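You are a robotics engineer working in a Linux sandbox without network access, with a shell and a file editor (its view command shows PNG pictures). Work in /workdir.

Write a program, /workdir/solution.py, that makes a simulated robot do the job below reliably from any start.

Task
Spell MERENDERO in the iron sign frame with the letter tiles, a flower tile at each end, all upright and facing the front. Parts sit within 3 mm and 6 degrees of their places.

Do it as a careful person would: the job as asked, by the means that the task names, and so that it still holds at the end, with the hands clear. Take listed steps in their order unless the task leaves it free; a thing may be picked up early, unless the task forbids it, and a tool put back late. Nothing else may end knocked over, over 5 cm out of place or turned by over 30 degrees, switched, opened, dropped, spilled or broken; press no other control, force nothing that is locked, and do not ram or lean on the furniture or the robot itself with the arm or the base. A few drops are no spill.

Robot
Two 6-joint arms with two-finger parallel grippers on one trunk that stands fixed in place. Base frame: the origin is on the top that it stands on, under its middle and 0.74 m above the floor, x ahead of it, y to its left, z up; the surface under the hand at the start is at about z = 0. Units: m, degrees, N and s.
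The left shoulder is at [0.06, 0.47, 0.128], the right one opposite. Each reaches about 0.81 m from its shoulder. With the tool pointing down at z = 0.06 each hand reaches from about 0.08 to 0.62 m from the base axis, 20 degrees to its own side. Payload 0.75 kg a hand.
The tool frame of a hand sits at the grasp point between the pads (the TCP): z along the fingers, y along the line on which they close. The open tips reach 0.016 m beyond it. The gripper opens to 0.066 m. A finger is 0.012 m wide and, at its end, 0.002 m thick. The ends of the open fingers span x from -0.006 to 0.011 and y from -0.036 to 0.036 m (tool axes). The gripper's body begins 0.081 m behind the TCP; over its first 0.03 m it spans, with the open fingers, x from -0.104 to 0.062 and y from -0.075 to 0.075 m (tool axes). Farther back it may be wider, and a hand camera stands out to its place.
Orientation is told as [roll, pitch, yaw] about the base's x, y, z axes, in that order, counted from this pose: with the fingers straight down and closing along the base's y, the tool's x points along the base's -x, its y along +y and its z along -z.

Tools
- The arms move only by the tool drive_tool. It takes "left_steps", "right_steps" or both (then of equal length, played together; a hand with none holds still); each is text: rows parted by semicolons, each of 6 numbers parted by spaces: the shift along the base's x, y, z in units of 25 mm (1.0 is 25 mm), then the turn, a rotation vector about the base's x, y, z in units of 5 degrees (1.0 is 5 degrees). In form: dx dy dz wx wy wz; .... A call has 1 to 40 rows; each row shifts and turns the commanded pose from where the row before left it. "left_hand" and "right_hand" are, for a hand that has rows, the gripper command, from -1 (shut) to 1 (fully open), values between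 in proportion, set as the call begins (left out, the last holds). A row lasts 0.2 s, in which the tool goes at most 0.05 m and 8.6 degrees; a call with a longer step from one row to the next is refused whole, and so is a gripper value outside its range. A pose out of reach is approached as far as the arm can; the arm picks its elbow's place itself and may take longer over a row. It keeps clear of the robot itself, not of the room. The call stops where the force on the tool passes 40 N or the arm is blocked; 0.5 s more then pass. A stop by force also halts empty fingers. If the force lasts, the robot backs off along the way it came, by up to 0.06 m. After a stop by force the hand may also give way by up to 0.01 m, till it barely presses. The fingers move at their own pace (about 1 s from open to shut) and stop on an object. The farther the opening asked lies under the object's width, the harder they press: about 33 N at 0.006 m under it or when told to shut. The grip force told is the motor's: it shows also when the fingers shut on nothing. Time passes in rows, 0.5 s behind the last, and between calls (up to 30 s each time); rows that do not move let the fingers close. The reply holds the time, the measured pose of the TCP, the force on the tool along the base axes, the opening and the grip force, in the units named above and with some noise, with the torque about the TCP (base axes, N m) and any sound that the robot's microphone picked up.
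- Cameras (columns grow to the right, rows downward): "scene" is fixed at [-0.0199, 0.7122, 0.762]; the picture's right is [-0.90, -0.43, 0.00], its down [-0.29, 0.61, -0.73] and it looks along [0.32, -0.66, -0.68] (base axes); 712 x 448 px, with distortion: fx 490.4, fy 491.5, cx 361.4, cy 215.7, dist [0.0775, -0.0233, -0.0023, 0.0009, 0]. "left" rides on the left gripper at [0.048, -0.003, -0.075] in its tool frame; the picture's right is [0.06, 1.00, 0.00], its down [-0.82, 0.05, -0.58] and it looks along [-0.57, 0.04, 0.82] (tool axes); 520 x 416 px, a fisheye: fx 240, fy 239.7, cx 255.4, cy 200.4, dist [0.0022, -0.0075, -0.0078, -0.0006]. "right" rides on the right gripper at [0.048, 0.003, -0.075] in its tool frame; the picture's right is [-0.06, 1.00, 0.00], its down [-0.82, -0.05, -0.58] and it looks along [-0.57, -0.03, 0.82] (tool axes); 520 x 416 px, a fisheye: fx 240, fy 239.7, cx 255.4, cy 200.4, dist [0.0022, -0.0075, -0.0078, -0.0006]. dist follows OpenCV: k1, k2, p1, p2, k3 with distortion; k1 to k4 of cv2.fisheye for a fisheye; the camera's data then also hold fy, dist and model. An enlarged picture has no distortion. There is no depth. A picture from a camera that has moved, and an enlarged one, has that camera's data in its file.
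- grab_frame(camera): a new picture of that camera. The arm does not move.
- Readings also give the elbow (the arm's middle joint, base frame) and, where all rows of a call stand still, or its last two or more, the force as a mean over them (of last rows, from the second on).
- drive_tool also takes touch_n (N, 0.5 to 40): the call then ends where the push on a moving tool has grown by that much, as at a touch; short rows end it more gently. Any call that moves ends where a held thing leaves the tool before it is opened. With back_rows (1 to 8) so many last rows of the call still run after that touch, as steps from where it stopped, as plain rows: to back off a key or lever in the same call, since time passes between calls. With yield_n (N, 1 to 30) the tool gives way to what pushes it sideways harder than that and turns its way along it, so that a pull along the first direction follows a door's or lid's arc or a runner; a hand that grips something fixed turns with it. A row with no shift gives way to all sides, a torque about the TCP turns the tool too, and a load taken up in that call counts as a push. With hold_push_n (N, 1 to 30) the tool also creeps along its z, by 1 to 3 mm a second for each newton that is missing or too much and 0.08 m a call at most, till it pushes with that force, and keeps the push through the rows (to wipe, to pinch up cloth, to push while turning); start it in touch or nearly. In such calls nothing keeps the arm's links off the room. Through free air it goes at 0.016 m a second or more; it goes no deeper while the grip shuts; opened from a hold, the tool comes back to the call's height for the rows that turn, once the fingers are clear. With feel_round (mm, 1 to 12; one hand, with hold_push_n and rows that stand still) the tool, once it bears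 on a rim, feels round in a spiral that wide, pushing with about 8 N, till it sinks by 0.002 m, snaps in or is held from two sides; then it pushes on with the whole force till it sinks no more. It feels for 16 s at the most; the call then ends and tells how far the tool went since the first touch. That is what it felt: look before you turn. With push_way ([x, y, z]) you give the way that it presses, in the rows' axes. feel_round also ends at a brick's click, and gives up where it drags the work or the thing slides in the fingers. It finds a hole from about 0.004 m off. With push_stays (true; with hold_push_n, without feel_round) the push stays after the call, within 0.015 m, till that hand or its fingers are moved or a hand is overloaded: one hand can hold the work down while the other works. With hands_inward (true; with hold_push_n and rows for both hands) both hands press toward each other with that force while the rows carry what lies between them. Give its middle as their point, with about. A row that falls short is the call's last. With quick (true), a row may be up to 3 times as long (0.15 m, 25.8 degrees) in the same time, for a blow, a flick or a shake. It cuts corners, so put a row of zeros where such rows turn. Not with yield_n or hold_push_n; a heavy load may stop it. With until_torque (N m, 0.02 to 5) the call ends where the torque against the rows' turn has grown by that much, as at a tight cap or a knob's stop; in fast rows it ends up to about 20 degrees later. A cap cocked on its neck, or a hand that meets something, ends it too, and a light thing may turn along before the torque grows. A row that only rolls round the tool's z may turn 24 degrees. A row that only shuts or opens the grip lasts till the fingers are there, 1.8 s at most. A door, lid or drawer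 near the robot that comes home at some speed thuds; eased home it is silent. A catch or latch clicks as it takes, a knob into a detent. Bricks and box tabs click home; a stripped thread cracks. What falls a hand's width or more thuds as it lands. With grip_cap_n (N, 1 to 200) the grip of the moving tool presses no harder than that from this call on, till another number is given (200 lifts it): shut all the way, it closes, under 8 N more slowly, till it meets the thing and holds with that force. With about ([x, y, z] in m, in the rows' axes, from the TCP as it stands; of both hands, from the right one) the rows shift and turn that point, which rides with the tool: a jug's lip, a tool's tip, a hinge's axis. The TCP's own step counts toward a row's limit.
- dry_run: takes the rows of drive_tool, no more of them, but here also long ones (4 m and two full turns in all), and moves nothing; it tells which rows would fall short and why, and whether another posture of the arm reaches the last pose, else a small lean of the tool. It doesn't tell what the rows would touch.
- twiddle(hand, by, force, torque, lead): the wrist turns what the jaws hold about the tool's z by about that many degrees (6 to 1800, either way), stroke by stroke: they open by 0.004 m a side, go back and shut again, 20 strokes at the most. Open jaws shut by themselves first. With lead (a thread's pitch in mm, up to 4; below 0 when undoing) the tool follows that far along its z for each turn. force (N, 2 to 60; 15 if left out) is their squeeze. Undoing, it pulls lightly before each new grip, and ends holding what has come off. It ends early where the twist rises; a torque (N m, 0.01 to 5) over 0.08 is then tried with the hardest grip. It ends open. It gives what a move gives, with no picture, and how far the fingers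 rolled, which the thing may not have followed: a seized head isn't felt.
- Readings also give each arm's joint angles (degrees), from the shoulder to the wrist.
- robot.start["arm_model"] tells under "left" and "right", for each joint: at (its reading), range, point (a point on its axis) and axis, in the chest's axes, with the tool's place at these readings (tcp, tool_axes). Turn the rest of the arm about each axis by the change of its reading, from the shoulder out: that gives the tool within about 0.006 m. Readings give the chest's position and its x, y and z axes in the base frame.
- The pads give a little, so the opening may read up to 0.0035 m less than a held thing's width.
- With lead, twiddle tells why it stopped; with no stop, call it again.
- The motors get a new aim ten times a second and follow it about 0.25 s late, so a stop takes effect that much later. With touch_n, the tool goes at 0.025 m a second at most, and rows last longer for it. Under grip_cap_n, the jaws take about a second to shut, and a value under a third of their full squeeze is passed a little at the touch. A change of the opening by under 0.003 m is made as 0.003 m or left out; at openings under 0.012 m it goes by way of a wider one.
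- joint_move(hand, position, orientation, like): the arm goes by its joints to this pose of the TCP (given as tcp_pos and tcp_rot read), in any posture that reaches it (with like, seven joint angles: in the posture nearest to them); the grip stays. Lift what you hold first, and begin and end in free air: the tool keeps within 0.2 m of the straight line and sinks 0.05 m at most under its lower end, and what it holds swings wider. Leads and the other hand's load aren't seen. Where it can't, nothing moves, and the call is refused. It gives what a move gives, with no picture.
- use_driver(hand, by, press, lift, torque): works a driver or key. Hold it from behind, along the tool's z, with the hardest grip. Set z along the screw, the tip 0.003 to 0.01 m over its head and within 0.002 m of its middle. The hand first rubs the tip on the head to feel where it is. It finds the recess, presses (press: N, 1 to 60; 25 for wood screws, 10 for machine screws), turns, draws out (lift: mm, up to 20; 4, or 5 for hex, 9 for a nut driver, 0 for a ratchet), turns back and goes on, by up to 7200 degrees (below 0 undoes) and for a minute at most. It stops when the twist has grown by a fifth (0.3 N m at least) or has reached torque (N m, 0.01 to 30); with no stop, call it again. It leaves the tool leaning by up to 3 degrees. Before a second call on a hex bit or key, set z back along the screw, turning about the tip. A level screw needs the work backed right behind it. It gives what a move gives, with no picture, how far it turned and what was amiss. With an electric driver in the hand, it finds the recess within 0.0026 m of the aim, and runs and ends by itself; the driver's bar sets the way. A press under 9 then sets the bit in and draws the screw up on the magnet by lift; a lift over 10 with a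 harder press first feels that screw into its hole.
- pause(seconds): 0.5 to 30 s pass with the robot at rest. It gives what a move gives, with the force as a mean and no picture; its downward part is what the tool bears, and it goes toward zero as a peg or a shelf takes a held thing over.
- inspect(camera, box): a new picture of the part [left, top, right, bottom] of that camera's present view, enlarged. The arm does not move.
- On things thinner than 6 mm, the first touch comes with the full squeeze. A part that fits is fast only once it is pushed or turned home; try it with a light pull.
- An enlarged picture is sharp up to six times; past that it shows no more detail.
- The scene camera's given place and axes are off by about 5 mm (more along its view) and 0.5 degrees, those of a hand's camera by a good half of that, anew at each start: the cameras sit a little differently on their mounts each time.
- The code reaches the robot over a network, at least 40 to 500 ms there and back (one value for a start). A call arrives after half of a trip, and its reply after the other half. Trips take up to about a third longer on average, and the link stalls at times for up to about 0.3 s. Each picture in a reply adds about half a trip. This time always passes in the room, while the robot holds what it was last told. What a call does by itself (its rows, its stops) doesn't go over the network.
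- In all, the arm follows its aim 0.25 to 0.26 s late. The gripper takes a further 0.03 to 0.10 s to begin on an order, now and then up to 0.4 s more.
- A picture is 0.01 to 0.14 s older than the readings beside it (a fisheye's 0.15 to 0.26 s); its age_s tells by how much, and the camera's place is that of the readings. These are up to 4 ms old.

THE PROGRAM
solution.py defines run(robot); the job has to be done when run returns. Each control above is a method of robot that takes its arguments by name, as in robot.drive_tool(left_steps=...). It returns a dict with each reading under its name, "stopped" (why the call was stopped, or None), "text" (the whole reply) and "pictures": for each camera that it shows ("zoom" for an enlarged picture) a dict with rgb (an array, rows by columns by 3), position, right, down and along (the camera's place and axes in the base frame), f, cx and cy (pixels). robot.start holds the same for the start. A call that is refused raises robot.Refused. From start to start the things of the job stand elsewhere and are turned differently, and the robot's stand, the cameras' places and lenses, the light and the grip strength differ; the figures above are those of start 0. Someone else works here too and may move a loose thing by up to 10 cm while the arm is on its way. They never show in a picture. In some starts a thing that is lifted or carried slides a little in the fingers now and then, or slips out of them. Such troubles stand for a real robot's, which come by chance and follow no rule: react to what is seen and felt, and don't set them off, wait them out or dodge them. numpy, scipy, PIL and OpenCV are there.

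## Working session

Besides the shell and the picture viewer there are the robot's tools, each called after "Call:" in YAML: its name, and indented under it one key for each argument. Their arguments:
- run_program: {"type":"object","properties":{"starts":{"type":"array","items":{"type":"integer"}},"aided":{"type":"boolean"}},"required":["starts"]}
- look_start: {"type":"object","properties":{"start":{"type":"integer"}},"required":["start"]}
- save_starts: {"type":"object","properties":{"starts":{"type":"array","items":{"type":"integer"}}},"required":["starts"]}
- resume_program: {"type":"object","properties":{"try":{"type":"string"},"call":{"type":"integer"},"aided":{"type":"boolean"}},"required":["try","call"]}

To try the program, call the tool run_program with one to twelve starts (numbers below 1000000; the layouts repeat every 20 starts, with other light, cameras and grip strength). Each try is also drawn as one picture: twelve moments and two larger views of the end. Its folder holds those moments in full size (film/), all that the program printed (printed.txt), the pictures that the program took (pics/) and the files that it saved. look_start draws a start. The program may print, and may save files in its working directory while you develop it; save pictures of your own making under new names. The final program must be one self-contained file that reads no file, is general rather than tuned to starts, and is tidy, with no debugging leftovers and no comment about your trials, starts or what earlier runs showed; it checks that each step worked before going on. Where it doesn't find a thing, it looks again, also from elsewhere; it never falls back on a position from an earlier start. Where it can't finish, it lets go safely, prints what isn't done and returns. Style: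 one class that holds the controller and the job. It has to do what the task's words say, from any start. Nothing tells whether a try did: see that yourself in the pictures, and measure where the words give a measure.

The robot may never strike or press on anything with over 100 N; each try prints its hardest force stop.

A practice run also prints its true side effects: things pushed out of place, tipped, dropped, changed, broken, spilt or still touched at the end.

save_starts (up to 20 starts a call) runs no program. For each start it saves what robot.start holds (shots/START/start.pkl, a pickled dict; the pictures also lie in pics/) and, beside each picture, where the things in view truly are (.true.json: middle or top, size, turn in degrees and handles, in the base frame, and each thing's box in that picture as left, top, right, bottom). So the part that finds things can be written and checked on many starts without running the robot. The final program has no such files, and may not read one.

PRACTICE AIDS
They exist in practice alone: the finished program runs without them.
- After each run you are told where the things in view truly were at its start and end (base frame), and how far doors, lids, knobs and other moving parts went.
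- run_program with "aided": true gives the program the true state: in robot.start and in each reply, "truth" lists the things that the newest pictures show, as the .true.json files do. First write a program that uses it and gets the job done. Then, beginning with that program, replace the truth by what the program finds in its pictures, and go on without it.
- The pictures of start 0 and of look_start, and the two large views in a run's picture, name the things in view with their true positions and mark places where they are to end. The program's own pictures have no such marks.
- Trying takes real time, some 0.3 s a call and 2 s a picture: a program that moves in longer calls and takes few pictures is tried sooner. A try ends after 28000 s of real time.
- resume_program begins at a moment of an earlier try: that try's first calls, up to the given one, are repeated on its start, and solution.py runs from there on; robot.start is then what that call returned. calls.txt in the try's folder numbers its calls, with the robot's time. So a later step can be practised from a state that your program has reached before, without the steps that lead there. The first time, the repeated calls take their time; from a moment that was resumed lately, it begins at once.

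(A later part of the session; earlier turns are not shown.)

```bash
cd /workdir; sed -n 480,900p dev/core.py
```

```text
    inside = ((pixels > border) & (pixels < (width - 1 - border, height - 1 - border))).all(-1)
    if picture.get("model") == "fisheye":
        inside &= np.linalg.norm(pixels - (picture["cx"], picture["cy"]), axis=-1) < 0.47 * width - border
    return inside


def sample(image, pixels):
    """Image values at a two-dimensional array of pixels."""
    pixels = np.clip(pixels, -1e4, 1e4).astype(np.float32)
    return cv2.remap(image, pixels[..., 0], pixels[..., 1], cv2.INTER_LINEAR, borderMode=cv2.BORDER_REPLICATE)


def log_colours(rgb):
    logs = np.log(np.asarray(rgb, np.float32) + 8)
    return np.stack([logs.mean(-1), logs[..., 0] - logs[..., 1], logs[..., 1] - logs[..., 2]], -1)


def plain_colours(logs):
    green = logs[..., 0] + (logs[..., 2] - logs[..., 1]) / 3
    return np.exp(np.stack([green + logs[..., 1], green, green - logs[..., 2]], -1)) - 8


def table_colour(colours, fallback):
    """The green of the table top, which sets a picture's white balance."""
    some = colours.reshape(-1, 3)[::5]
    green = (some[:, 0] > 4) & (np.abs(some[:, 1] + 0.08) < 0.09) & (np.abs(some[:, 2] - 0.25) < 0.14)
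    return np.median(some[green], 0) if green.mean() > 0.04 else fallback


def look_shares(colours, table):
    """For each look, and last for none of them, how likely each pixel shows it."""
    *odds, blue = [np.exp(-0.5 * (((colours - table - look[:3]) / look[3:]) ** 2).sum(-1)) / look[3:].prod()
                   for look in np.float32([*LOOKS.values(), BLUE_PRINT])]
    odds[WHITE] += blue
    odds = np.array(odds + [np.ones_like(blue)], np.float32)
    return odds / odds.sum(0)


def distance_field(area):
    """Each pixel's distance from an area, negative within it, and the slopes of that distance."""
    outside, inside = (cv2.distanceTransform(mask.astype(np.uint8), cv2.DIST_L2, 5) for mask in (~area, area))
    distance = cv2.GaussianBlur(np.clip(outside - inside, -200, 200), (0, 0), 1)
    return np.dstack([distance, *np.gradient(distance)[::-1]])


def edge_responses(view, edges, offsets):
    """How strongly the picture shows each expected edge at these pixel offsets across it."""
    across = edges.across[:, None]
    line = edges.pixels[:, None] + across * offsets[:, None]
    along = across[..., ::-1] * (1, -1)
    slope = sum(sample(view.smooth, line + shift * along + across) - sample(view.smooth, line + shift * along - across)
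                for shift in (-1.5, 0, 1.5)) / 3
    means = np.array([look[:3] for look in LOOKS.values()]) + view.table
    ahead, behind = (plain_colours(means[looks] + np.outer(np.log(shades), (1, 0, 0)))
                     for looks, shades in zip(edges.looks.T, edges.shades.T))
    step, grey = ahead - behind, unit(ahead + behind)
    light = grey * (step * grey).sum(1, keepdims=True)
    by_hue = edges.strong & (edges.looks != DARK).all(1)
    faint = by_hue & (edges.looks == WHITE).any(1)  # a tile may be lighter or darker than what is behind it
    responses = (slope * unit(step - np.where(faint, 1, 0.92 * by_hue)[:, None] * light)[:, None]).sum(2)
    responses[faint] = (2 * responses + 0.15 * np.abs((slope * grey[:, None]).sum(2)))[faint]
    return np.where(np.linalg.norm(step, axis=1)[:, None] > 1, responses, np.linalg.norm(slope, axis=2))


def nearest_peaks(view, edges, reach):
    """Offset in pixels and strength of the contrast nearest to each expected edge."""
    offsets = np.arange(-reach - 0.5, reach + 0.6, 0.5)
    responses = edge_responses(view, edges, offsets)
    before, middle, after = responses[:, :-2], responses[:, 1:-1], responses[:, 2:]
    peaks = np.where((middle >= before) & (middle > after), middle.clip(0), 0)
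    best = np.arange(len(peaks)), (peaks * np.exp(-0.5 * (offsets[1:-1] / reach) ** 2)).argmax(1)
    between = 0.25 * (after - before)[best] / np.maximum((2 * middle - before - after)[best], 1e-3)
    return offsets[1:-1][best[1]] + between.clip(-0.3, 0.3), peaks[best]


def best_guess(score, size, rounds, random):
    """Cross-entropy search over standard normal variables; score takes guesses and the round."""
    mean, scatter = np.zeros(size), np.eye(size) * 1.3
    for step in range(rounds):
        guesses = random.multivariate_normal(mean, scatter, 300, method="cholesky")
        guesses[0] = mean
        best = guesses[np.argsort(score(guesses, step) - 0.004 * (guesses ** 2).sum(1))[-25:]]
        mean, scatter = best.mean(0), 1.5 * np.cov(best.T) + 0.002 * np.eye(size)
    return mean


def outline_poses(outlines, random):
    """Poses of a tile that fill its outlines in several views, the best first.

    An outline is a camera's pose and points of the tile on the plane z = 1 of that camera.
    """
    ways = np.array([(np.cos(angle), np.sin(angle)) for angle in np.arange(0, 360, 15) * DEG]).T
    extents = [(inverse(camera), (points @ ways).max(0)) for camera, points in outlines]
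    rays = [unit(camera[:3, :3] @ np.r_[points.mean(0), 1]) for camera, points in outlines]
    across = [np.eye(3) - np.outer(ray, ray) for ray in rays]
    middle = np.linalg.solve(sum(across), sum(part @ camera[:3, 3] for part, (camera, _) in zip(across, outlines)))

    def misses(twist, start):
        corners, excess = carry(start @ nudge(twist), CORNERS), []
        for to_camera, extent in extents:
            local = carry(to_camera, corners)
            excess += list(((local[:, :2] / local[:, 2:] @ ways).max(0) - extent) * local[0, 2])
        partly_hidden = np.maximum(excess, 0) / 2
        return np.r_[excess - partly_hidden, 3 * np.minimum(corners[:, 2], 0)] / MM

    fits = []
    for rotation in Rotation.from_quat(random.normal(size=(30, 4))).as_matrix():
        start = rigid(middle, rotation)
        fit = least_squares(misses, np.zeros(6), loss="soft_l1", x_scale=spread(1, 2), max_nfev=40, args=(start,))
        fits.append((fit.cost, start @ nudge(fit.x)))
    poses = []
    for _, pose in sorted(fits, key=lambda entry: entry[0]):
        if all(cdist(carry(pose, CORNERS), carry(other, CORNERS)).min(1).max() > 4 * MM for other in poses):
            poses.append(pose)
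    return poses


def best_block(inside, around, size):
    """Score and pose of the level rectangle that gathers most evidence on and round it."""
    u, v = (np.mgrid[-54:55, -54:55] * CELL).astype(np.float32)
    best = -np.inf, None
    for yaw in np.arange(0, 180, 3) * DEG:
        beyond = np.maximum(np.abs(u * np.cos(yaw) + v * np.sin(yaw)) - size[0] / 2,
                            np.abs(v * np.cos(yaw) - u * np.sin(yaw)) - size[1] / 2)
        scores = sum(cv2.filter2D(evidence, -1, mask.astype(np.float32), borderType=cv2.BORDER_CONSTANT)
                     for evidence, mask in ((inside, beyond < 0), (around, (beyond > 0) & (beyond < 0.03))))
        cell = np.unravel_index(scores.argmax(), scores.shape)
        if scores[cell] > best[0]:
            best = scores[cell], rigid(TABLE_GRID[cell], about(2, yaw))
    return best[0] * CELL ** 2 / size[0] / size[1], best[1]


# ---------------------------------------------------------------- letters

ALPHABET = "MERNDO*"
GLYPH_ART = """
............ ............ ............ ............ ............ ............ .....++.....
............ +#####++#+.. ............ ++++....+++. .+#####+.... ............ .....++.....
.++.....+++. .+##+....#.. .+##++##+... .+##+....#.. ..##+++##+.. ..+#+.+##... ....+##+....
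.###...+##+. .+##.....+.. .+##...##+.. .+###+...#.. ..##...+##+. .+##....##.. .+########+.
.++#...###.. .+##........ .+##...##+.. .+++##...#.. ..##....###. .##.....##+. .+###++###+.
.+.#+..+##.. .+##+..+.... .+##...##+.. .++.###..#.. ..##....###. .##.....+##. .+#+####+#+.
.+.##.#.+#.. .+###++#.... .+##++###... .++..##+.#.. ..##....###. .##.....+##. +##########+
.+..##+.+#.. .+##+..#.... .+##+###.... .++..+##+#.. ..##....###. .##.....+##. +##########+
.+..##..+#.. .+##+....... .+##.+##+... .++...+###.. ..##....###. .##.....##+. .+#+####+#+.
.#..+#..##+. .+##+....... .+##..+##+.. .++....###.. ..##....##+. .+#+....##.. .+###++###+.
.+......+++. .+##+....++. .+##...###.. .++.....##.. ..##...+##+. ..+#...+#+.. .+########+.
............ .+##+++++++. +###+..+##++ ++++.....#.. .+##+++#+... ....++++.... ....+##+....
............ ++++++++++.. ............ ............ ............ ............ .....++.....
............ ............ ............ ............ ............ ............ .....++.....
"""
GLYPHS = [cv2.resize(np.float32([["#+.".index(mark) for mark in row] for row in GLYPH_ART.split()[k::len(ALPHABET)]]),
                     None, fx=2, fy=2) for k in range(len(ALPHABET))]
LEGIBLE = 0.75  # least likeness at which a glyph counts as read
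UPENDED_HANDICAP = np.array([1 if letter in "O*" else 0.02 for letter in ALPHABET])  # these two read either way up
FACE_GRID = np.array([[(x, -4, z) for x in np.arange(-14.5, 15)] for z in np.arange(16.5, -17, -1)]) * MM


def likenesses(face):
    """How well the middle of a tile's face, at one pixel to the millimetre, matches each glyph."""
    grey = cv2.GaussianBlur(np.ascontiguousarray(face).mean(2), (0, 0), 0.7)
    return np.array([cv2.matchTemplate(grey, glyph, cv2.TM_CCOEFF_NORMED).max() for glyph in GLYPHS])


class Setback(Exception):
    """A step did not work out; the job can go on from a fresh look."""


class SignSetter:
    """Finds the frame and the tiles, reads the tiles and sets them in their slots."""

    def __init__(self, robot):
        self.robot = robot
        self.random = np.random.default_rng(0)
        self.state, self.covariance = np.zeros(0), np.zeros((0, 0))
        self.arms = [self.new_arm("left", 1), self.new_arm("right", -1)]
        self.arms[0].other, self.arms[1].other = self.arms[::-1]
        self.scene_eye = self.new_thing(None, None, camera_pose(robot.start["pictures"]["scene"]), spread(5, 0.5))
        self.frame, self.racks, self.tiles = None, [], []
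        self.facing_known = self.tiles_read = False
        self.failures = 0  # setbacks since a tile was last set
        self.at_rest = True
        self.table_colours = {}
        self.take_readings(robot.start)
        for arm in self.arms:
            arm.aim = arm.q

    # ------------------------------------------------------------ the filter

    def new_states(self, deviations):
        self.state = np.r_[self.state, np.zeros(len(deviations))]
        self.covariance = block_diag(self.covariance, np.diag(np.square(deviations)))
        return slice(len(self.state) - len(deviations), len(self.state))

    def new_thing(self, kind, parent, base, deviations, **more):
        """Something that lies at `base` on its parent, but for a small unknown twist."""
        return Record(kind=kind, parent=parent, base=base, at=self.new_states(deviations), **more)

    def new_tile(self, parent, base, deviations):
        return self.new_thing("tile", parent, base, deviations, scores=np.zeros(len(ALPHABET)),
                              letter=None, slot=None, missed=0)

    def new_arm(self, name, side):
        start = self.robot.start
        arm = Record(kind="arm", name=name, side=side, shoulder=np.array([0.06, 0.47 * side, 0.128]),
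                     offsets=self.new_states(np.array([1, 0.6, 0.6, 2, 2, 2]) * DEG),
                     sag=self.new_states(np.array([0, 0.6, 0.6, 0.6, 0.6, 0.3]) * DEG), q=None, held=None,
                     in_step=False, heading=np.zeros(6), lag=LAG.copy(), lag_doubt=np.eye(4) * LAG_SPREAD[..., None] ** 2)
        arm.tool = self.new_thing("hand", arm, np.eye(4), WOBBLE)
        mount = inverse(read_pose(start, name)) @ camera_pose(start["pictures"][name])
        arm.eye = self.new_thing(None, arm.tool, mount, spread(2, 0.25))
        arm.fingers = [self.new_thing(kind, arm.tool, np.eye(4), spread((0, 0.15, 0), 0))
                       for kind in ("finger+", "finger-")]
        return arm

    def locate(self, thing, state=None):
        """A thing's pose, and the twist about the base's origin that each state entry gives it."""
        state = self.state if state is None else state
        if thing is None:
            return np.eye(4), np.zeros((6, len(state)))
        if thing.kind == "arm":
            q = thing.q + state[thing.offsets] + state[thing.sag] * thing.levers
            twists = np.zeros((6, len(state)))
            twists[:, thing.offsets] = joint_twists(thing.shoulder, q)
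            twists[:, thing.sag] = twists[:, thing.offsets] * thing.levers
            return tool_pose(thing.shoulder, q), twists
        pose, twists = self.locate(thing.parent, state)
        pose = pose @ thing.base @ nudge(state[thing.at])
        twists[:, thing.at] = adjoint(pose)
        return pose, twists

    def pose(self, thing):
        return self.locate(thing)[0]

    def loosen(self, thing, deviations, keep=1.0, pivot=(0, 0, 0)):
        """Adds doubt about a thing's pose, keeping only a share of what is known of it."""
        self.state[thing.at] *= keep
        self.covariance[thing.at] *= np.reshape(keep, (-1, 1))
        self.covariance[:, thing.at] *= keep
        root = adjoint(rigid(pivot)) * deviations
        self.covariance[thing.at, thing.at] += root @ root.T

    def attach(self, thing, parent, pose=None):
        """Lets a thing ride on a new parent from now on, at a new pose if one is given."""
        present, twists = self.locate(thing)
        pose = present if pose is None else pose
        carrier, carrier_twists = self.locate(parent)
        change = np.eye(len(self.state))
        change[thing.at] = adjoint(inverse(pose)) @ (twists - carrier_twists)
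        self.covariance = change @ self.covariance @ change.T
        self.state[thing.at] = 0
        thing.parent, thing.base = parent, inverse(carrier) @ pose

    def take_readings(self, reply):
        self.at_rest = False
        for arm in self.arms:
            arm.read = read_pose(reply, arm.name)
            q = joint_angles(arm.shoulder, arm.read)
            if arm.q is not None:
                keep = wobble_kept(q - arm.q)
                self.loosen(arm.tool, WOBBLE * np.sqrt(1 - keep ** 2), keep)
            arm.q, arm.levers = q, gravity_levers(arm.shoulder, q)
            arm.width = reply[arm.name + "_gripper_width"]
            for finger, side in zip(arm.fingers, (1, -1)):
                finger.base = rigid((0, side * arm.width / 2, 0))

    # ------------------------------------------------------------ seeing

    def things(self):
        return [thing for thing in [self.frame, *self.racks, *self.tiles] if thing is not None]

    def robot_parts(self, arms, state=None):
        parts = [("mast", np.eye(4))]
        for arm in self.arms:
            parts.append(("foot", rigid(arm.shoulder * (1, 1, 0))))
        for arm in arms:
            parts += [("link", link) for link in link_poses(arm.shoulder, arm.q)[:2]]
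            parts += [(part.kind, self.locate(part, state)[0]) for part in [arm.tool, *arm.fingers]]
        return parts

    def scene(self, state=None, without=(), arms=None):
        """All solids in the base's axes, for casting rays."""
        parts = [(thing.kind, self.locate(thing, state)[0], thing) for thing in self.things()
                 if not any(thing is other for other in without)]
        parts += [(kind, pose, None) for kind, pose in [("table", np.eye(4))] + self.robot_parts(arms or self.arms, state)]
        scene = Record(planes=[], centres=[], radii=[], looks=[], shades=[], owners=[])
        for kind, pose, thing in parts:
            form = SHAPES[kind]
            normals = form.planes[..., :3] @ pose[:3, :3].T
            planes = np.dstack([normals, form.planes[..., 3] - normals @ pose[:3, 3]])
            scene.planes += [faces[:count] for faces, count in zip(planes, form.faces)]
            scene.centres += list(carry(pose, form.bounds.mean(1)))
            scene.radii += list(np.linalg.norm(np.ptp(form.bounds, axis=1), axis=1) / 2)
            scene.looks += form.looks
            scene.shades += form.shades
        scene.centres, scene.radii = np.array(scene.centres), np.array(scene.radii)
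        scene.looks, scene.shades = np.array(scene.looks + [UNKNOWN]), np.array(scene.shades + [(1, 1)])
        return scene

    def new_view(self, arm, picture):
        """Prepares a picture of an arm's camera, or of the scene camera if arm is None."""
        eye, holder = (arm.eye, arm.read) if arm else (self.scene_eye, np.eye(4))
        smooth = cv2.GaussianBlur(picture["rgb"].astype(np.float32), (0, 0), 0.7)
        colours = log_colours(smooth)
        table = table_colour(colours, self.table_colours.get(eye.at.start, np.array([4.9, -0.08, 0.25])))
        self.table_colours[eye.at.start] = table
        return Record(picture=picture, eye=eye, lens=inverse(holder @ eye.base) @ camera_pose(picture),
                      smooth=smooth, table=table, shares=look_shares(colours, table))

    def camera(self, view, state=None):
        return self.locate(view.eye, state)[0] @ view.lens

    def edges(self, view, group, state):
        """Points on the visible edges of some things, what lies beside them, and their slopes in the state."""
        eye, eye_twists = self.locate(view.eye, state)
        to_camera, origin = inverse(eye @ view.lens), (eye @ view.lens)[:3, 3]
        placed = [self.locate(thing, state) for thing in group]
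        edges = joined([rim_points(thing.kind, pose, origin, view.picture["f"], owner)
                        for owner, (thing, (pose, _)) in enumerate(zip(group, placed))])
        local = carry(to_camera, edges.points)
        edges.pixels = project(view.picture, local)
        edges = subset(edges, in_picture(view.picture, edges.pixels) & (local[:, 2] > 0.01))
        scene = self.scene(state)
        edges = subset(edges, cast_rays(scene, origin, edges.rays)[0] > edges.distances - 0.5 * MM)

        hits = [cast_rays(scene, origin, unit(edges.rays + edges.sides * offset / view.picture["f"]))
                for offset in (2.5, -2.5)]
        depths, bodies, normals = (np.stack(pair, 1) for pair in zip(*hits))
        edges.looks = scene.looks[bodies]
        edges.shades = np.where(normals[..., 2] > 0.6, scene.shades[bodies, 0], scene.shades[bodies, 1])
        read = np.array([thing.kind == "tile" and thing.letter is not None for thing in group])[edges.owners]
        known = (edges.looks != UNKNOWN).all(1)
        edges.strong = known & (edges.looks[:, 0] != edges.looks[:, 1]) & ~edges.printed
        edges.shades[~edges.strong & edges.narrow] = 1  # glazed faces may be lighter or darker
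        edges.shades[edges.printed] = (0.3, 0.8)
        shaded = (edges.looks[:, 0] == DARK) & (edges.shades[:, 0] != edges.shades[:, 1])
        banded = edges.printed & read & (edges.looks == WHITE).all(1)
        lone = read & (edges.looks == (UNKNOWN, WHITE)).all(1) & (depths[:, 0] > edges.distances + 0.08)
        edges.looks[lone], edges.shades[lone] = WHITE, 1
        edges.telling = (edges.strong | banded | lone) & (edges.points[:, 2] > 1.5 * MM)  # shadows blur a thing's foot
        edges = subset(edges, (edges.strong | banded | lone | known & ~edges.printed & (shaded | edges.narrow))
                       & (depths.min(1) > edges.distances - 0.02))

        steps = np.stack([project(view.picture, carry(to_camera, edges.points + 1e-5 * axis)) - edges.pixels
                          for axis in np.eye(3)], 2) / 1e-5
        across = unit((steps @ edges.directions[..., None])[..., 0])[:, ::-1] * (1, -1)
        edges.across = across * np.sign((across * (steps @ edges.sides[..., None])[..., 0]).sum(1))[:, None]
        twists = np.array([own - eye_twists for _, own in placed])
        edges.moves = np.dstack([steps, np.cross(edges.points[:, None], steps)]) @ twists[edges.owners]
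        edges.slopes = (edges.across[..., None] * edges.moves).sum(1)
        edges.doubts = np.sqrt(np.abs((edges.slopes @ self.covariance * edges.slopes).sum(1)))
        edges.scales = view.picture["f"] / edges.distances * MM
        return subset(edges, ~edges.repeated | (edges.doubts < 6 * edges.scales))

    def main_modes(self, slopes, count=7):
        """The changes of state, one deviation each, that move these pixels most."""
        values, vectors = np.linalg.eigh(self.covariance)
        root = vectors * np.sqrt(np.maximum(values, 0))
        moved = slopes @ root
        return root @ np.linalg.eigh(moved.T @ moved)[1][:, -count:]

    def fit_colours(self, view, edges, doubt):
        """The change of state that brings the points beside the edges into areas of their colours."""
        usual = np.cumsum(edges.strong) % (edges.strong.sum() // 250 + 1) == 0
        edges = subset(edges, edges.strong & (usual | edges.ends))
        modes = self.main_modes(edges.slopes, 14)
        moves = np.tile(edges.moves @ modes, (2, 1, 1))
        pixels = np.vstack([edges.pixels + offset * edges.across for offset in (2.5, -2.5)])
        looks = edges.looks.T.ravel()
        fields = {look: distance_field(view.shares.argmax(0) == look) for look in set(looks)}
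        guesses = self.random.normal(size=(24, modes.shape[1])) * np.linspace(0, 1.5, 24)[:, None]
        for width in np.geomspace(doubt, 2, 16):
            places = pixels + np.moveaxis(moves @ guesses.T, 2, 0)
            found = np.zeros((*places.shape[:2], 3))
            for look, field in fields.items():
                found[:, looks == look] = sample(field, places[:, looks == look])
            misses = np.maximum(found[..., 0] + 1.5, 0) * in_picture(view.picture, places)
            slopes = np.einsum("gpi,pim->gpm", found[..., 1:], moves)
            weighted = slopes * (np.where(misses > 0, 0.05, 0) / (1 + (misses / width) ** 2) ** 2)[..., None]
            normal = np.swapaxes(weighted, 1, 2) @ slopes + 1.5 * np.eye(modes.shape[1])
            guesses -= np.linalg.solve(normal, ((weighted * misses[..., None]).sum(1) + guesses)[..., None])[..., 0]
        costs = np.where(in_picture(view.picture, places), np.minimum(misses / 3, 1), 0.5).mean(1)
        return modes @ guesses[(costs + 0.002 * (guesses ** 2).sum(1)).argmin()]

    def fit_responses(self, view, edges, shift, weights, reach):
        """A further change of state that lays the edges on the strongest contrasts near them."""
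        offsets = np.arange(-reach, reach + 0.1, 0.5)
        gains = np.log1p(np.maximum(edge_responses(view, edges, offsets), 0) / 4).astype(np.float32)
        modes = self.main_modes(edges.slopes) * shift
        moves, rows = edges.slopes @ modes, np.arange(len(gains))
        blurs = np.geomspace(reach / 2, 0.5, 7)

        def score(guesses, step):
            columns = np.clip(np.rint((guesses @ moves.T + reach) * 2), 0, len(offsets) - 1).astype(int)
            return ndimage.gaussian_filter1d(gains, blurs[step], axis=1)[rows, columns] @ weights / weights.sum()

        return modes @ best_guess(score, modes.shape[1], len(blurs), self.random)

    def fit(self, view, group):
        """Fits things to a picture. Gives the new filter state and how much of each outline was found."""
        state = self.state.copy()
        result = Record(state=self.state, covariance=self.covariance, found=np.zeros(len(group)),
                        counts=np.zeros(len(group)), ends=np.ones(len(group)), total=0.0)
        for stage in ("colours", "responses", "wide", "narrow"):
            edges = self.edges(view, group, state)
            if edges.telling.sum() < 10:
                return result
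            _, line, counts = np.unique(edges.lines, return_inverse=True, return_counts=True)
            telling = edges.telling
            deviation = np.hypot(0.3, 0.15 * edges.scales) * np.where(telling, 1, np.where(edges.narrow, 3, 1.7))
            weights = 1 / deviation ** 2 / np.maximum(counts[line] / 3, 1)
            doubt = max(np.percentile(edges.doubts, 95), 0.7 * edges.doubts[edges.ends].max(initial=0))
            if stage == "colours":
                if doubt > 4 and edges.strong.sum() >= 10:
                    state += self.fit_colours(view, edges, doubt)
            elif stage == "responses":
                if doubt > 1:
                    shift = min(1, 4 / doubt)
                    state += self.fit_responses(view, edges, shift, np.sqrt(weights), np.ceil(3 * doubt * shift))
            else:
                reach = np.round(np.clip(np.median(edges.scales), 2, 4) * (1.5 if stage == "wide" else 1))
```

```bash
cd /workdir; sed -n 900,1330p dev/core.py
```

```text
                reach = np.round(np.clip(np.median(edges.scales), 2, 4) * (1.5 if stage == "wide" else 1))
                offsets, strength = nearest_peaks(view, edges, reach)
                weights *= strength ** 2 / (strength ** 2 + 36)
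                measured = offsets + edges.slopes @ (state - self.state)
                for width in (4, 2.5, 2):
                    misses = measured - edges.slopes @ (state - self.state)
                    robust = weights / (1 + (misses / deviation / width) ** 2) ** 2
                    information = edges.slopes.T @ (edges.slopes * robust[:, None])
                    covariance = np.linalg.solve(np.eye(len(state)) + self.covariance @ information, self.covariance)
                    state = self.state + covariance @ edges.slopes.T @ (robust * measured)
        good = (np.abs(misses) < np.maximum(1.7, edges.scales)) & (strength > 4.5)
        result.state, result.covariance, result.total = state, (covariance + covariance.T) / 2, good[telling].mean()
        result.counts = np.bincount(edges.owners[telling], minlength=len(group))
        result.found = np.bincount(edges.owners[telling], good[telling], len(group)) / np.maximum(result.counts, 1)
        ends = telling & edges.ends
        result.ends = (np.bincount(edges.owners[ends], good[ends], len(group)) + 2) / (
            np.bincount(edges.owners[ends], minlength=len(group)) + 2)
        result.edges, result.good, result.misses, result.strength = edges, good, misses, strength
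        return result

    def observe(self, view):
        """Takes in a picture. Each thing's `seen` then tells if it was there, or is None if it was out of
        view; `confirmed` tells that its ends were in place too."""
        group = self.things()
        result = self.fit(view, group)
        if result.counts.any() and result.total < 0.7:
            self.loosen(view.eye.parent or view.eye, 3 * WOBBLE)
            result = max(result, self.fit(view, group), key=lambda entry: entry.total)
        for thing, found, count, ends in zip(group, result.found, result.counts, result.ends):
            thing.seen, thing.match, thing.ends = (bool(found > 0.5) if count >= 10 else None), found, ends
            thing.confirmed = bool(thing.seen and ends > 0.5)
        agreeing = [thing for thing in group if thing.seen is not False]
        if any(thing.seen for thing in group):
            if len(agreeing) < len(group):
                result = self.fit(view, agreeing)
            self.state, self.covariance = result.state, result.covariance
        return view

    def take_picture(self, arm, points=None):
        """A new view; given points, it is enlarged to show just them."""
        name = arm.name if arm else "scene"
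        if not self.at_rest:
            self.take_readings(self.robot.pause(seconds=0.5))
            self.at_rest = True
        if points is None:
            return self.new_view(arm, self.robot.grab_frame(camera=name)["pictures"][name])
        whole = self.robot.start["pictures"][name]
        pixels = project(whole, carry(inverse(self.pose(arm.eye if arm else self.scene_eye)), points))
        size = np.array(whole["rgb"].shape[1::-1])
        half = np.clip(np.ptp(pixels, axis=0).max() / 2 + 12, *((45, 140) if arm else (45, 200)))
        centre = np.clip((pixels.min(0) + pixels.max(0)) / 2, half, size - half)
        box = [int(value) for value in np.r_[centre - half, centre + half]]
        return self.new_view(arm, self.robot.inspect(camera=name, box=box)["pictures"]["zoom"])

    def look(self, arm, points=None):
        return self.observe(self.take_picture(arm, points))

    def from_above(self, view, height, without=()):
        """For each look, how much a view shows it at the cells of a level plane, where nothing known is in the way."""
        cells = TABLE_GRID + (0, 0, height)
        scene, camera = self.scene(without=without), self.camera(view)
        local = carry(inverse(camera), cells)
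        pixels = project(view.picture, local)
        rays = (cells - camera[:3, 3]).reshape(-1, 3)
        depths, bodies, _ = cast_rays(scene, camera[:3, 3], unit(rays))
        clear = ~np.isin(scene.looks[bodies], (WHITE, UNKNOWN)) & (depths > np.linalg.norm(rays, axis=1))
        clear = clear.reshape(cells.shape[:2])
        clear &= in_picture(view.picture, pixels) & (local[..., 2] > 0)
        return np.array([sample(share, pixels) * clear for share in view.shares])

    def face_print(self, view, pose, scene):
        """The front of a tile at this pose, rectified, and which of its points are in view."""
        camera = self.camera(view)
        points = carry(pose, FACE_GRID)
        rays = points - camera[:3, 3]
        distance = np.linalg.norm(rays, axis=-1)
        local = carry(inverse(camera), points)
        pixels = project(view.picture, local)
        depth = cast_rays(scene, camera[:3, 3], unit(rays).reshape(-1, 3))[0].reshape(distance.shape)
        clear = (depth > distance - MM) & in_picture(view.picture, pixels) & (local[..., 2] > 0)
        sharpness = unit(rays.mean((0, 1))) @ pose[:3, 1] * view.picture["f"] / distance.mean() * MM
        return sample(view.smooth, pixels), clear, sharpness

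    # ------------------------------------------------------------ moving

    def joints_for(self, arm, pose):
        """The joint readings at which the tool truly has this pose."""
        keep = wobble_kept(joint_angles(arm.shoulder, pose) - joint_angles(arm.shoulder, self.pose(arm.tool)))
        q = joint_angles(arm.shoulder, pose @ inverse(nudge(keep * self.state[arm.tool.at])))
        q -= self.state[arm.offsets]
        return q - self.state[arm.sag] * gravity_levers(arm.shoulder, q)

    def within_reach(self, arm, pose, reach=REACH):
        """The pose, drawn toward the shoulder as far as need be."""
        wrist = carry(pose, (0, 0, -HAND)) - arm.shoulder
        share = min(1, np.sqrt(max(reach ** 2 - wrist[2] ** 2, 0)) / np.hypot(*wrist[:2]))
        return rigid(wrist * (1, 1, 0) * (share - 1)) @ pose

    def strain(self, arm, pose):
        """How near a pose takes the arm to its limits; infinite beyond them."""
        span = np.linalg.norm(carry(pose, (0, 0, -HAND)) - arm.shoulder)
        if span > REACH - 6 * MM:
            return np.inf
        q = joint_angles(arm.shoulder, pose)
        room = np.minimum(q - JOINT_RANGE[0], JOINT_RANGE[1] - q).min()
        if room < 2 * DEG:
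            return np.inf
        return (max(0, span - 0.54) / 0.04) ** 2 + max(0, 1 - room / (20 * DEG)) ** 2 + 0.3 * q[3] ** 2 + 0.05 * abs(q[5])

    def follow(self, arm, path, opening=None, free=True):
        """Drives an arm through joint readings, aiming past each by the friction of its joints."""
        aim, q, moved, rows = arm.aim, arm.q, np.zeros(6, bool), []
        for goal in path:
            goal = np.clip(goal, JOINT_RANGE[0] - DEG, JOINT_RANGE[1] + DEG)
            moving = np.abs(goal - q) > 0.04 * DEG
            arm.heading = np.where(moving, np.sign(goal - q), arm.heading)
            lag = (arm.lag * lag_terms(gravity_levers(arm.shoulder, goal), arm.heading)).sum(1)
            next_aim = np.where(moving, goal + lag, aim)
            rows += rows_between(arm.shoulder, aim, next_aim)
            aim, q, moved = next_aim, np.where(moving, goal, q), moved | moving
        before = arm.q
        self.drive(arm, rows, opening)
        arm.aim = aim
        if free:
            self.learn_friction(arm, moved, arm.q - before)

    def drive(self, arm, rows, opening=None):
        hand = {} if opening is None or arm.held else {arm.name + "_hand": float(np.clip(2 * opening / FULL_OPENING - 1, -1, 1))}
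        for first in range(0, len(rows), 40):
            text = "; ".join(" ".join(f"{value:.4f}" for value in row) for row in rows[first:first + 40])
            reply = self.robot.drive_tool(**{arm.name + "_steps": text}, **hand)
            self.take_readings(reply)
            trouble = reply["stopped"] or any("as far as" in key for key in reply) and "out of reach"
            if arm.held and arm.width < 3 * MM:
                self.forget(arm.held)
                arm.held, trouble = None, "a tile slipped out of its fingers"
            if trouble:
                arm.aim, arm.heading, arm.in_step = arm.q, np.zeros(6), False
                raise Setback(f"the {arm.name} arm stopped: {trouble}")

    def learn_friction(self, arm, moved, change):
        arm.lag_doubt += np.diag(np.square([0.03, 0, 0.02, 0])) * DEG ** 2 * (1.05 - wobble_kept(change) ** 2)
        wrist = carry(tool_pose(arm.shoulder, arm.q), (0, 0, -HAND))
        slopes = adjoint(rigid(-wrist)) @ joint_twists(arm.shoulder, arm.q)
        scatter = np.minimum(JITTER * np.linalg.norm(np.linalg.pinv(slopes)[:, :3], axis=1), DEG) + 0.07 * DEG
        for joint, terms in enumerate(lag_terms(arm.levers, arm.heading)):
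            if moved[joint]:
                doubt = arm.lag_doubt[joint]
                gain = doubt @ terms / (terms @ doubt @ terms + scatter[joint] ** 2)
                arm.lag[joint] += gain * (arm.aim[joint] - arm.q[joint] - terms @ arm.lag[joint])
                doubt -= np.outer(gain, terms @ doubt)

    def grip(self, arm, opening):
        self.drive(arm, [np.zeros(6)], opening)

    def straight(self, arm, *poses, speed=0.1, **options):
        """Moves the tool along lines through some poses."""
        way = eased([self.pose(arm.tool), *poses], speed)
        self.follow(arm, [self.joints_for(arm, self.within_reach(arm, step)) for step in way], **options)

    def settle(self, arm, pose, point, tolerance):
        """Corrects the tool's pose till a point that rides on it is where it should be."""
        for _ in range(3):
            present = self.pose(arm.tool)
            if (np.linalg.norm((carry(present, point) - carry(pose, point)) * (1, 1, 0.6)) < tolerance
                    and np.linalg.norm(turn_vector(present[:3, :3].T @ pose[:3, :3])) < 1.5 * DEG):
                return
            self.straight(arm, pose)

    def cruising(self, arm, pose):
        """The pose, lifted till the hand and its load pass over everything."""
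        points = hand_points(arm.width)[0]
        if arm.held:
            points = np.vstack([points, carry(arm.held.base, SKINS["tile"])])
        return self.within_reach(arm, raised(pose, max(0, CRUISE - carry(pose, points)[:, 2].min())))

    def flight(self, arm, pose):
        """Joint readings that take the hand up, over everything and down to a pose."""
        present = self.pose(arm.tool)
        first, last = (joint_angles(arm.shoulder, self.cruising(arm, end)) for end in (present, pose))
        shares = np.linspace(0, 1, 2 + int(np.abs(last - first).max() / (8 * DEG)))
        over = [self.cruising(arm, tool_pose(arm.shoulder, first + share * (last - first))) for share in shares]
        return [self.joints_for(arm, self.within_reach(arm, step)) for step in eased([present, *over, pose], 0.2)]

    def passes(self, arm, path):
        """Whether an arm keeps well clear of the other arm and of the trunk all along a path."""
        centres, radii = arm_balls(arm.other.shoulder, arm.other.q)
        own, own_radii = (np.concatenate(part) for part in zip(*[arm_balls(arm.shoulder, q) for q in path]))
        room = np.minimum((cdist(own, centres) - radii).min(1), np.hypot(own[:, 0], own[:, 1]))
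        return (room - own_radii).min() > 0.04

    def fly(self, arm, pose, opening=None):
        if not arm.in_step:
            self.get_in_step(arm)
        self.follow(arm, self.flight(arm, pose), opening)

    def travel(self, arm, pose, opening=None):
        """Flies to a pose, after sending the other arm away if it is in the way."""
        if not self.passes(arm, self.flight(arm, pose)):
            self.park(arm.other)
        self.fly(arm, pose, opening)

    def get_in_step(self, arm):
        """Gives the arm an absolute aim, so that the rows start from a known command."""
        above = self.cruising(arm, self.pose(arm.tool))
        if above[2, 3] > self.pose(arm.tool)[2, 3] + 2 * MM:
            self.straight(arm, above, free=False)
        aim = arm.q
        pose = tool_pose(arm.shoulder, aim)
        angles = Rotation.from_matrix(pose[:3, :3] * (-1, 1, -1)).as_euler("xyz", degrees=True)
        self.take_readings(self.robot.joint_move(hand=arm.name, position=pose[:3, 3].tolist(),
                                                 orientation=angles.tolist()))
        arm.aim, arm.in_step = aim, True

    def park(self, arm):
        self.fly(arm, rigid((0.3, 0.53 * arm.side, 0.26), about(1, np.pi)))

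    def boxes(self, without=None):
        """Everything that stands still, as boxes."""
        parts = [(thing.kind, self.pose(thing)) for thing in self.things() if thing is not without]
        poses, halves = [], []
        for kind, pose in parts + self.robot_parts([]) + [("table", np.eye(4))]:
            bounds = FRAME_BOXES if kind == "frame" else SHAPES[kind].bounds
            poses += [pose @ rigid(corners.mean(0)) for corners in bounds]
            halves += list(np.ptp(bounds, axis=1) / 2)
        return np.array(poses), np.array(halves)

    def viewpoints(self, point, normals, asides=(33, 10), heights=(45, 55, 65, 80), distances=(0.27,), arms=None):
        """Yields arms and tool poses from which a face at a point is seen well, the best first.

        Heights are the angles of the line of sight, asides those between it and the fingers.
        """
        found = []
        swings = [0, 180] + [sign * swing for swing in (20, 40, 58, 72, 100, 140) for sign in (1, -1)]
        for normal, swing, height in product(normals, swings, heights):
            sight = about(2, np.arctan2(normal[1], normal[0]) + swing * DEG) @ about(1, -(height + 90) * DEG)
            squareness = -sight[:, 2] @ normal
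            for arm, aside, distance in product(arms or self.arms, asides, distances) if squareness > 0.2 else ():
                rotation = sight @ about(1, -aside * DEG) @ about(2, np.pi)
                pose = rigid(point - distance * sight[:, 2] - rotation @ arm.eye.base[:3, 3], rotation)
                merit = squareness - 0.08 * self.strain(arm, pose) - 0.7 * distance - 0.4 * bool(arm.held)
                merit += 0.06 * self.failures * self.random.random()
                if merit > -1 and not (arm.held and aside > 10):
                    found.append((merit, arm, pose))
        boxes, (points, _) = self.boxes(), hand_points(FULL_OPENING)
        for _, arm, pose in sorted(found, key=lambda entry: -entry[0]):
            if gaps(boxes, carry(pose, points)).min() > (0.08 if arm.held else 0.03):
                yield arm, pose

    # ------------------------------------------------------------ finding the things

    def overview(self):
        """Views of the table from the scene camera and from both hands, held high."""
        views = []
        ahead, aside, yaw = [(0.25, 0.25, 20), (0.15, 0.28, 15), (0.2, 0.42, 60), (0.32, 0.33, 45)][self.failures // 2 % 4]
        for arm in self.arms:
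            rotation = about(2, -arm.side * yaw * DEG) @ about(1, 173 * DEG)
            self.travel(arm, rigid((ahead, aside * arm.side, 0.36), rotation), FULL_OPENING)
        for arm in self.arms:
            views.append(self.take_picture(arm))
            result = self.fit(views[-1], arm.fingers)
            if result.total > 0.7:
                self.state, self.covariance = result.state, result.covariance
        return views + [self.take_picture(None)]

    def agreement(self, views, group):
        """How many edge points of some things the views confirm, less those that they deny."""
        results = [self.fit(view, group) for view in views]
        return sum((result.found - 0.5) @ result.counts for result in results)

    def best_turn(self, views, thing, angle):
        """Turns a thing by the angle if that suits the views better; gives the margin."""
        group = [thing] + [tile for tile in self.tiles if tile.parent is thing]
        pose = self.pose(thing)
        straight = self.agreement(views, group)
        self.attach(thing, None, pose @ nudge((0, 0, 0, 0, 0, angle)))
        turned = self.agreement(views, group)
        if straight >= turned:
            self.attach(thing, None, pose)
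        return abs(straight - turned)

    def best_pose(self, view, tile, poses, penalties):
        """Fits a tile to a view from each of some poses, till one fit is plainly right, and keeps the best."""
        trials = []
        for pose, penalty in zip(poses, penalties):
            self.attach(tile, tile.parent, pose)
            result = self.fit(view, [tile])
            trials.append((result.found[0] + 0.2 * result.ends[0] - penalty, self.locate(tile, result.state)[0]))
            if trials[-1][0] > 1.05:
                break
        self.note('trials', np.array([t[0] for t in trials]))
        self.attach(tile, tile.parent, max(trials, key=lambda trial: trial[0])[1])

    def spot_frame(self, views):
        """The frame's rough pose, but for a half turn; None if no view shows it."""
        found = []
        for view in views:
            table, base, rack, _, dark, _ = self.from_above(view, FRAME_SIZE[2], self.things())
            found.append(best_block(base + 0.6 * dark - table - 0.5 * rack, 0.2 * table - base, FRAME_SIZE))
        score, pose = max(found, key=lambda entry: entry[0])
        return pose if score > 0.5 else None

    def spot_racks(self, views):
        found, poses = [], []
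        for view in views:
            table, base, rack, white, _, _ = self.from_above(view, RACK_SIZE[2], self.things())
            inside = rack + 0.3 * white - table - base
            for _ in range(2):
                found.append(best_block(inside, 0.2 * table - rack - 0.2 * white, RACK_SIZE))
                inside[np.linalg.norm(TABLE_GRID - found[-1][1][:3, 3], axis=-1) < 0.11] = -1
        for score, pose in sorted(found, key=lambda entry: -entry[0]):
            if score > 0.5 and all(np.linalg.norm(pose[:3, 3] - other[:3, 3]) > 0.13 for other in poses):
                poses.append(pose)
        return poses[:2]

    def find_racks(self, views):
        """Finds both racks, and supposes a tile at every place of them."""
        poses = self.spot_racks(views)
        self.racks = [self.new_thing("rack", None, pose, ON_TABLE) for pose in poses]
        self.tiles = [self.new_tile(rack, rigid(place), IN_RACK) for rack in self.racks for place in RACK_PLACES]
        for rack in self.racks:
            self.best_turn(views, rack, np.pi / 2)
            if self.pose(rack)[0, 1] < 0:  # the side toward the robot is read first
                self.attach(rack, None, self.pose(rack) @ HALF_TURN)
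        confirmed = np.zeros(len(poses), bool)
        for view in sorted(views, key=lambda view: -self.agreement([view], self.things())):
            self.observe(view)
            confirmed |= [bool(rack.seen) for rack in self.racks]
        return confirmed.sum() == 2

    def find_frame(self, views):
        """Spots the frame and goes close to it; the first time, also to tell its open front from its back."""
        pose = self.spot_frame(views)
        if pose is None and self.frame is None:
            return False
        pose = self.pose(self.frame) if pose is None else pose
        self.frame = self.frame or self.new_thing("frame", None, pose, ON_TABLE)
        self.attach(self.frame, None, pose if pose[:3, 0] @ self.pose(self.frame)[:3, 0] > 0 else pose @ HALF_TURN)
        self.loosen(self.frame, ON_TABLE, 0.0)
        middle = carry(pose, (0, 0, 0.05))
        sides = [pose[:3, :3] @ (0, 0.45 * side, 0.89) for side in (1, -1)]
        for arm, viewpoint in islice(self.viewpoints(middle, sides, [8]), 0, 20, 4):
            self.travel(arm, viewpoint, FULL_OPENING)
            views = [self.take_picture(arm), self.take_picture(arm, middle + [(-0.06, -0.06, 0), (0.06, 0.06, 0)])]
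            margin = np.inf if self.facing_known else self.best_turn(views, self.frame, np.pi)
            self.note('margin', margin)
            if margin > 30 and self.observe(views[0]) and self.frame.confirmed:
                self.observe(views[1])
                self.facing_known = True
                return True
        return False

    def forget(self, tile):
        self.tiles = [other for other in self.tiles if other is not tile]

    def check_tiles(self):
        """Looks at every tile that is not in a hand, and forgets those that are not where they were."""
        unchecked = [tile for tile in self.tiles if not any(arm.held is tile for arm in self.arms)]
        while unchecked:
            tile, pose = unchecked[0], self.pose(unchecked[0])
            for attempt in range(3):
                near = [other for other in unchecked if np.linalg.norm(self.pose(other)[:3, 3] - pose[:3, 3]) < 0.15]
                self.view_tiles(near, [pose[:3, 1], -pose[:3, 1]], attempt)
                self.note('check', [(other.letter, other.seen, round(other.match, 2), round(other.ends, 2)) for other in near])
                unchecked = [other for other in unchecked if not other.confirmed]
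                if tile.confirmed:
                    break
            else:
                self.forget(unchecked.pop(0))

    def white_spots(self, views):
        """Places over the table where the views agree on white that no known tile explains, the plainest first."""
        for view in views:
            self.observe(view)
        heights = np.array([8, 22, 40, 65, 100]) * MM
        shares = np.array([[self.from_above(view, height) for view in views] for height in heights])
        green = ndimage.binary_opening(shares[0, :, TABLE].max(0) > 0.6, iterations=2)
        table = cv2.fillConvexPoly(np.zeros(green.shape, np.uint8), cv2.convexHull(np.int32(np.argwhere(green)[:, ::-1])), 1)
        clear = ndimage.minimum_filter(shares.sum(2), (1, 1, 3, 3))
        votes = (clear * (1.5 * shares[:, :, WHITE] - 0.5)).sum(1)
        votes = ndimage.uniform_filter(votes, (1, 4, 4)) * ndimage.binary_erosion(table, iterations=4)
        spots = []
        while votes.max() > 0.25 and len(spots) < 5:
            level, *cell = np.unravel_index(votes.argmax(), votes.shape)
            self.note('spot', TABLE_GRID[tuple(cell)] + (0, 0, heights[level]), round(votes.max(), 2))
            spots.append(TABLE_GRID[tuple(cell)] + (0, 0, heights[level]))
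            votes[:, np.linalg.norm(TABLE_GRID - TABLE_GRID[tuple(cell)], axis=-1) < 0.06] = 0
        return spots

    def white_outline(self, view):
        """The outline of the largest white patch in an enlarged view that no known tile explains."""
        camera, scene, picture = self.camera(view), self.scene(), view.picture
        white = view.shares[WHITE, ::2, ::2] > 0.5
        rows, columns = 2 * np.indices(white.shape)
        points = np.dstack([columns - picture["cx"], rows - picture["cy"]]) / picture["f"]
        rays = unit(np.dstack([points, np.ones(white.shape)])) @ camera[:3, :3].T
        looks = scene.looks[cast_rays(scene, camera[:3, 3], rays.reshape(-1, 3))[1]].reshape(white.shape)
        white &= ~ndimage.binary_dilation(np.isin(looks, (WHITE, UNKNOWN)), iterations=3)
        patches = ndimage.label(ndimage.binary_closing(ndimage.binary_opening(white, iterations=2), iterations=3))[0]
        sizes = np.bincount(patches[patches > 0], minlength=1)
        return [(camera, points[patches == sizes.argmax()])] if sizes.max() > 150 else []

    def look_round(self, spot, bearings):
        """Yields an enlarged view of a spot from each of some bearings."""
        for bearing in bearings:
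            for arm, viewpoint in islice(self.viewpoints(spot, [about(2, bearing) @ (0.6, 0, 0.8)], [10]), 1):
                self.travel(arm, viewpoint, FULL_OPENING)
                self.look(arm)
                yield self.look(arm, spot + block((-0.07, 0.07), (-0.07, 0.07), [0]))

    def find_stray(self, spot):
        """Looks at a spot from three sides for a tile that has fallen or been moved there."""
        outlines, bearings = [], self.random.uniform(0, 2 * np.pi) + np.array([0, 120, 240]) * DEG
        for view in self.look_round(spot, bearings):
            outlines += self.white_outline(view)
        if len(outlines) < 2:
            return
        poses = outline_poses(outlines, self.random)[:6]
        poses = [levelled(pose) for pose in poses[:2] if carry(levelled(pose), CORNERS)[:, 2].max() > pose[2, 3] - 0.01] + poses
        tile = self.new_tile(None, poses[0], STRAY)
        self.tiles.append(tile)
        self.best_pose(view, tile, poses, 0.02 * np.arange(len(poses)))
        self.observe(view)
        self.note('stray', len(outlines), tile.seen, round(tile.match, 2), self.pose(tile)[:3, 3] / MM, self.pose(tile)[2, :3])
        sightings = [tile.seen] + [tile.seen for _ in self.look_round(self.pose(tile)[:3, 3], bearings[:2])]
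        self.note('again', sightings, round(tile.match, 2), self.pose(tile)[:3, 3] / MM, self.pose(tile)[2, :3])
        if sightings.count(True) < 2 or sightings[-1] is False:
            self.forget(tile)
            return
        if np.abs(carry(self.pose(tile), CORNERS) - carry(levelled(self.pose(tile)), CORNERS)).max() < 3.5 * MM:
            self.attach(tile, None, levelled(self.pose(tile)))
```

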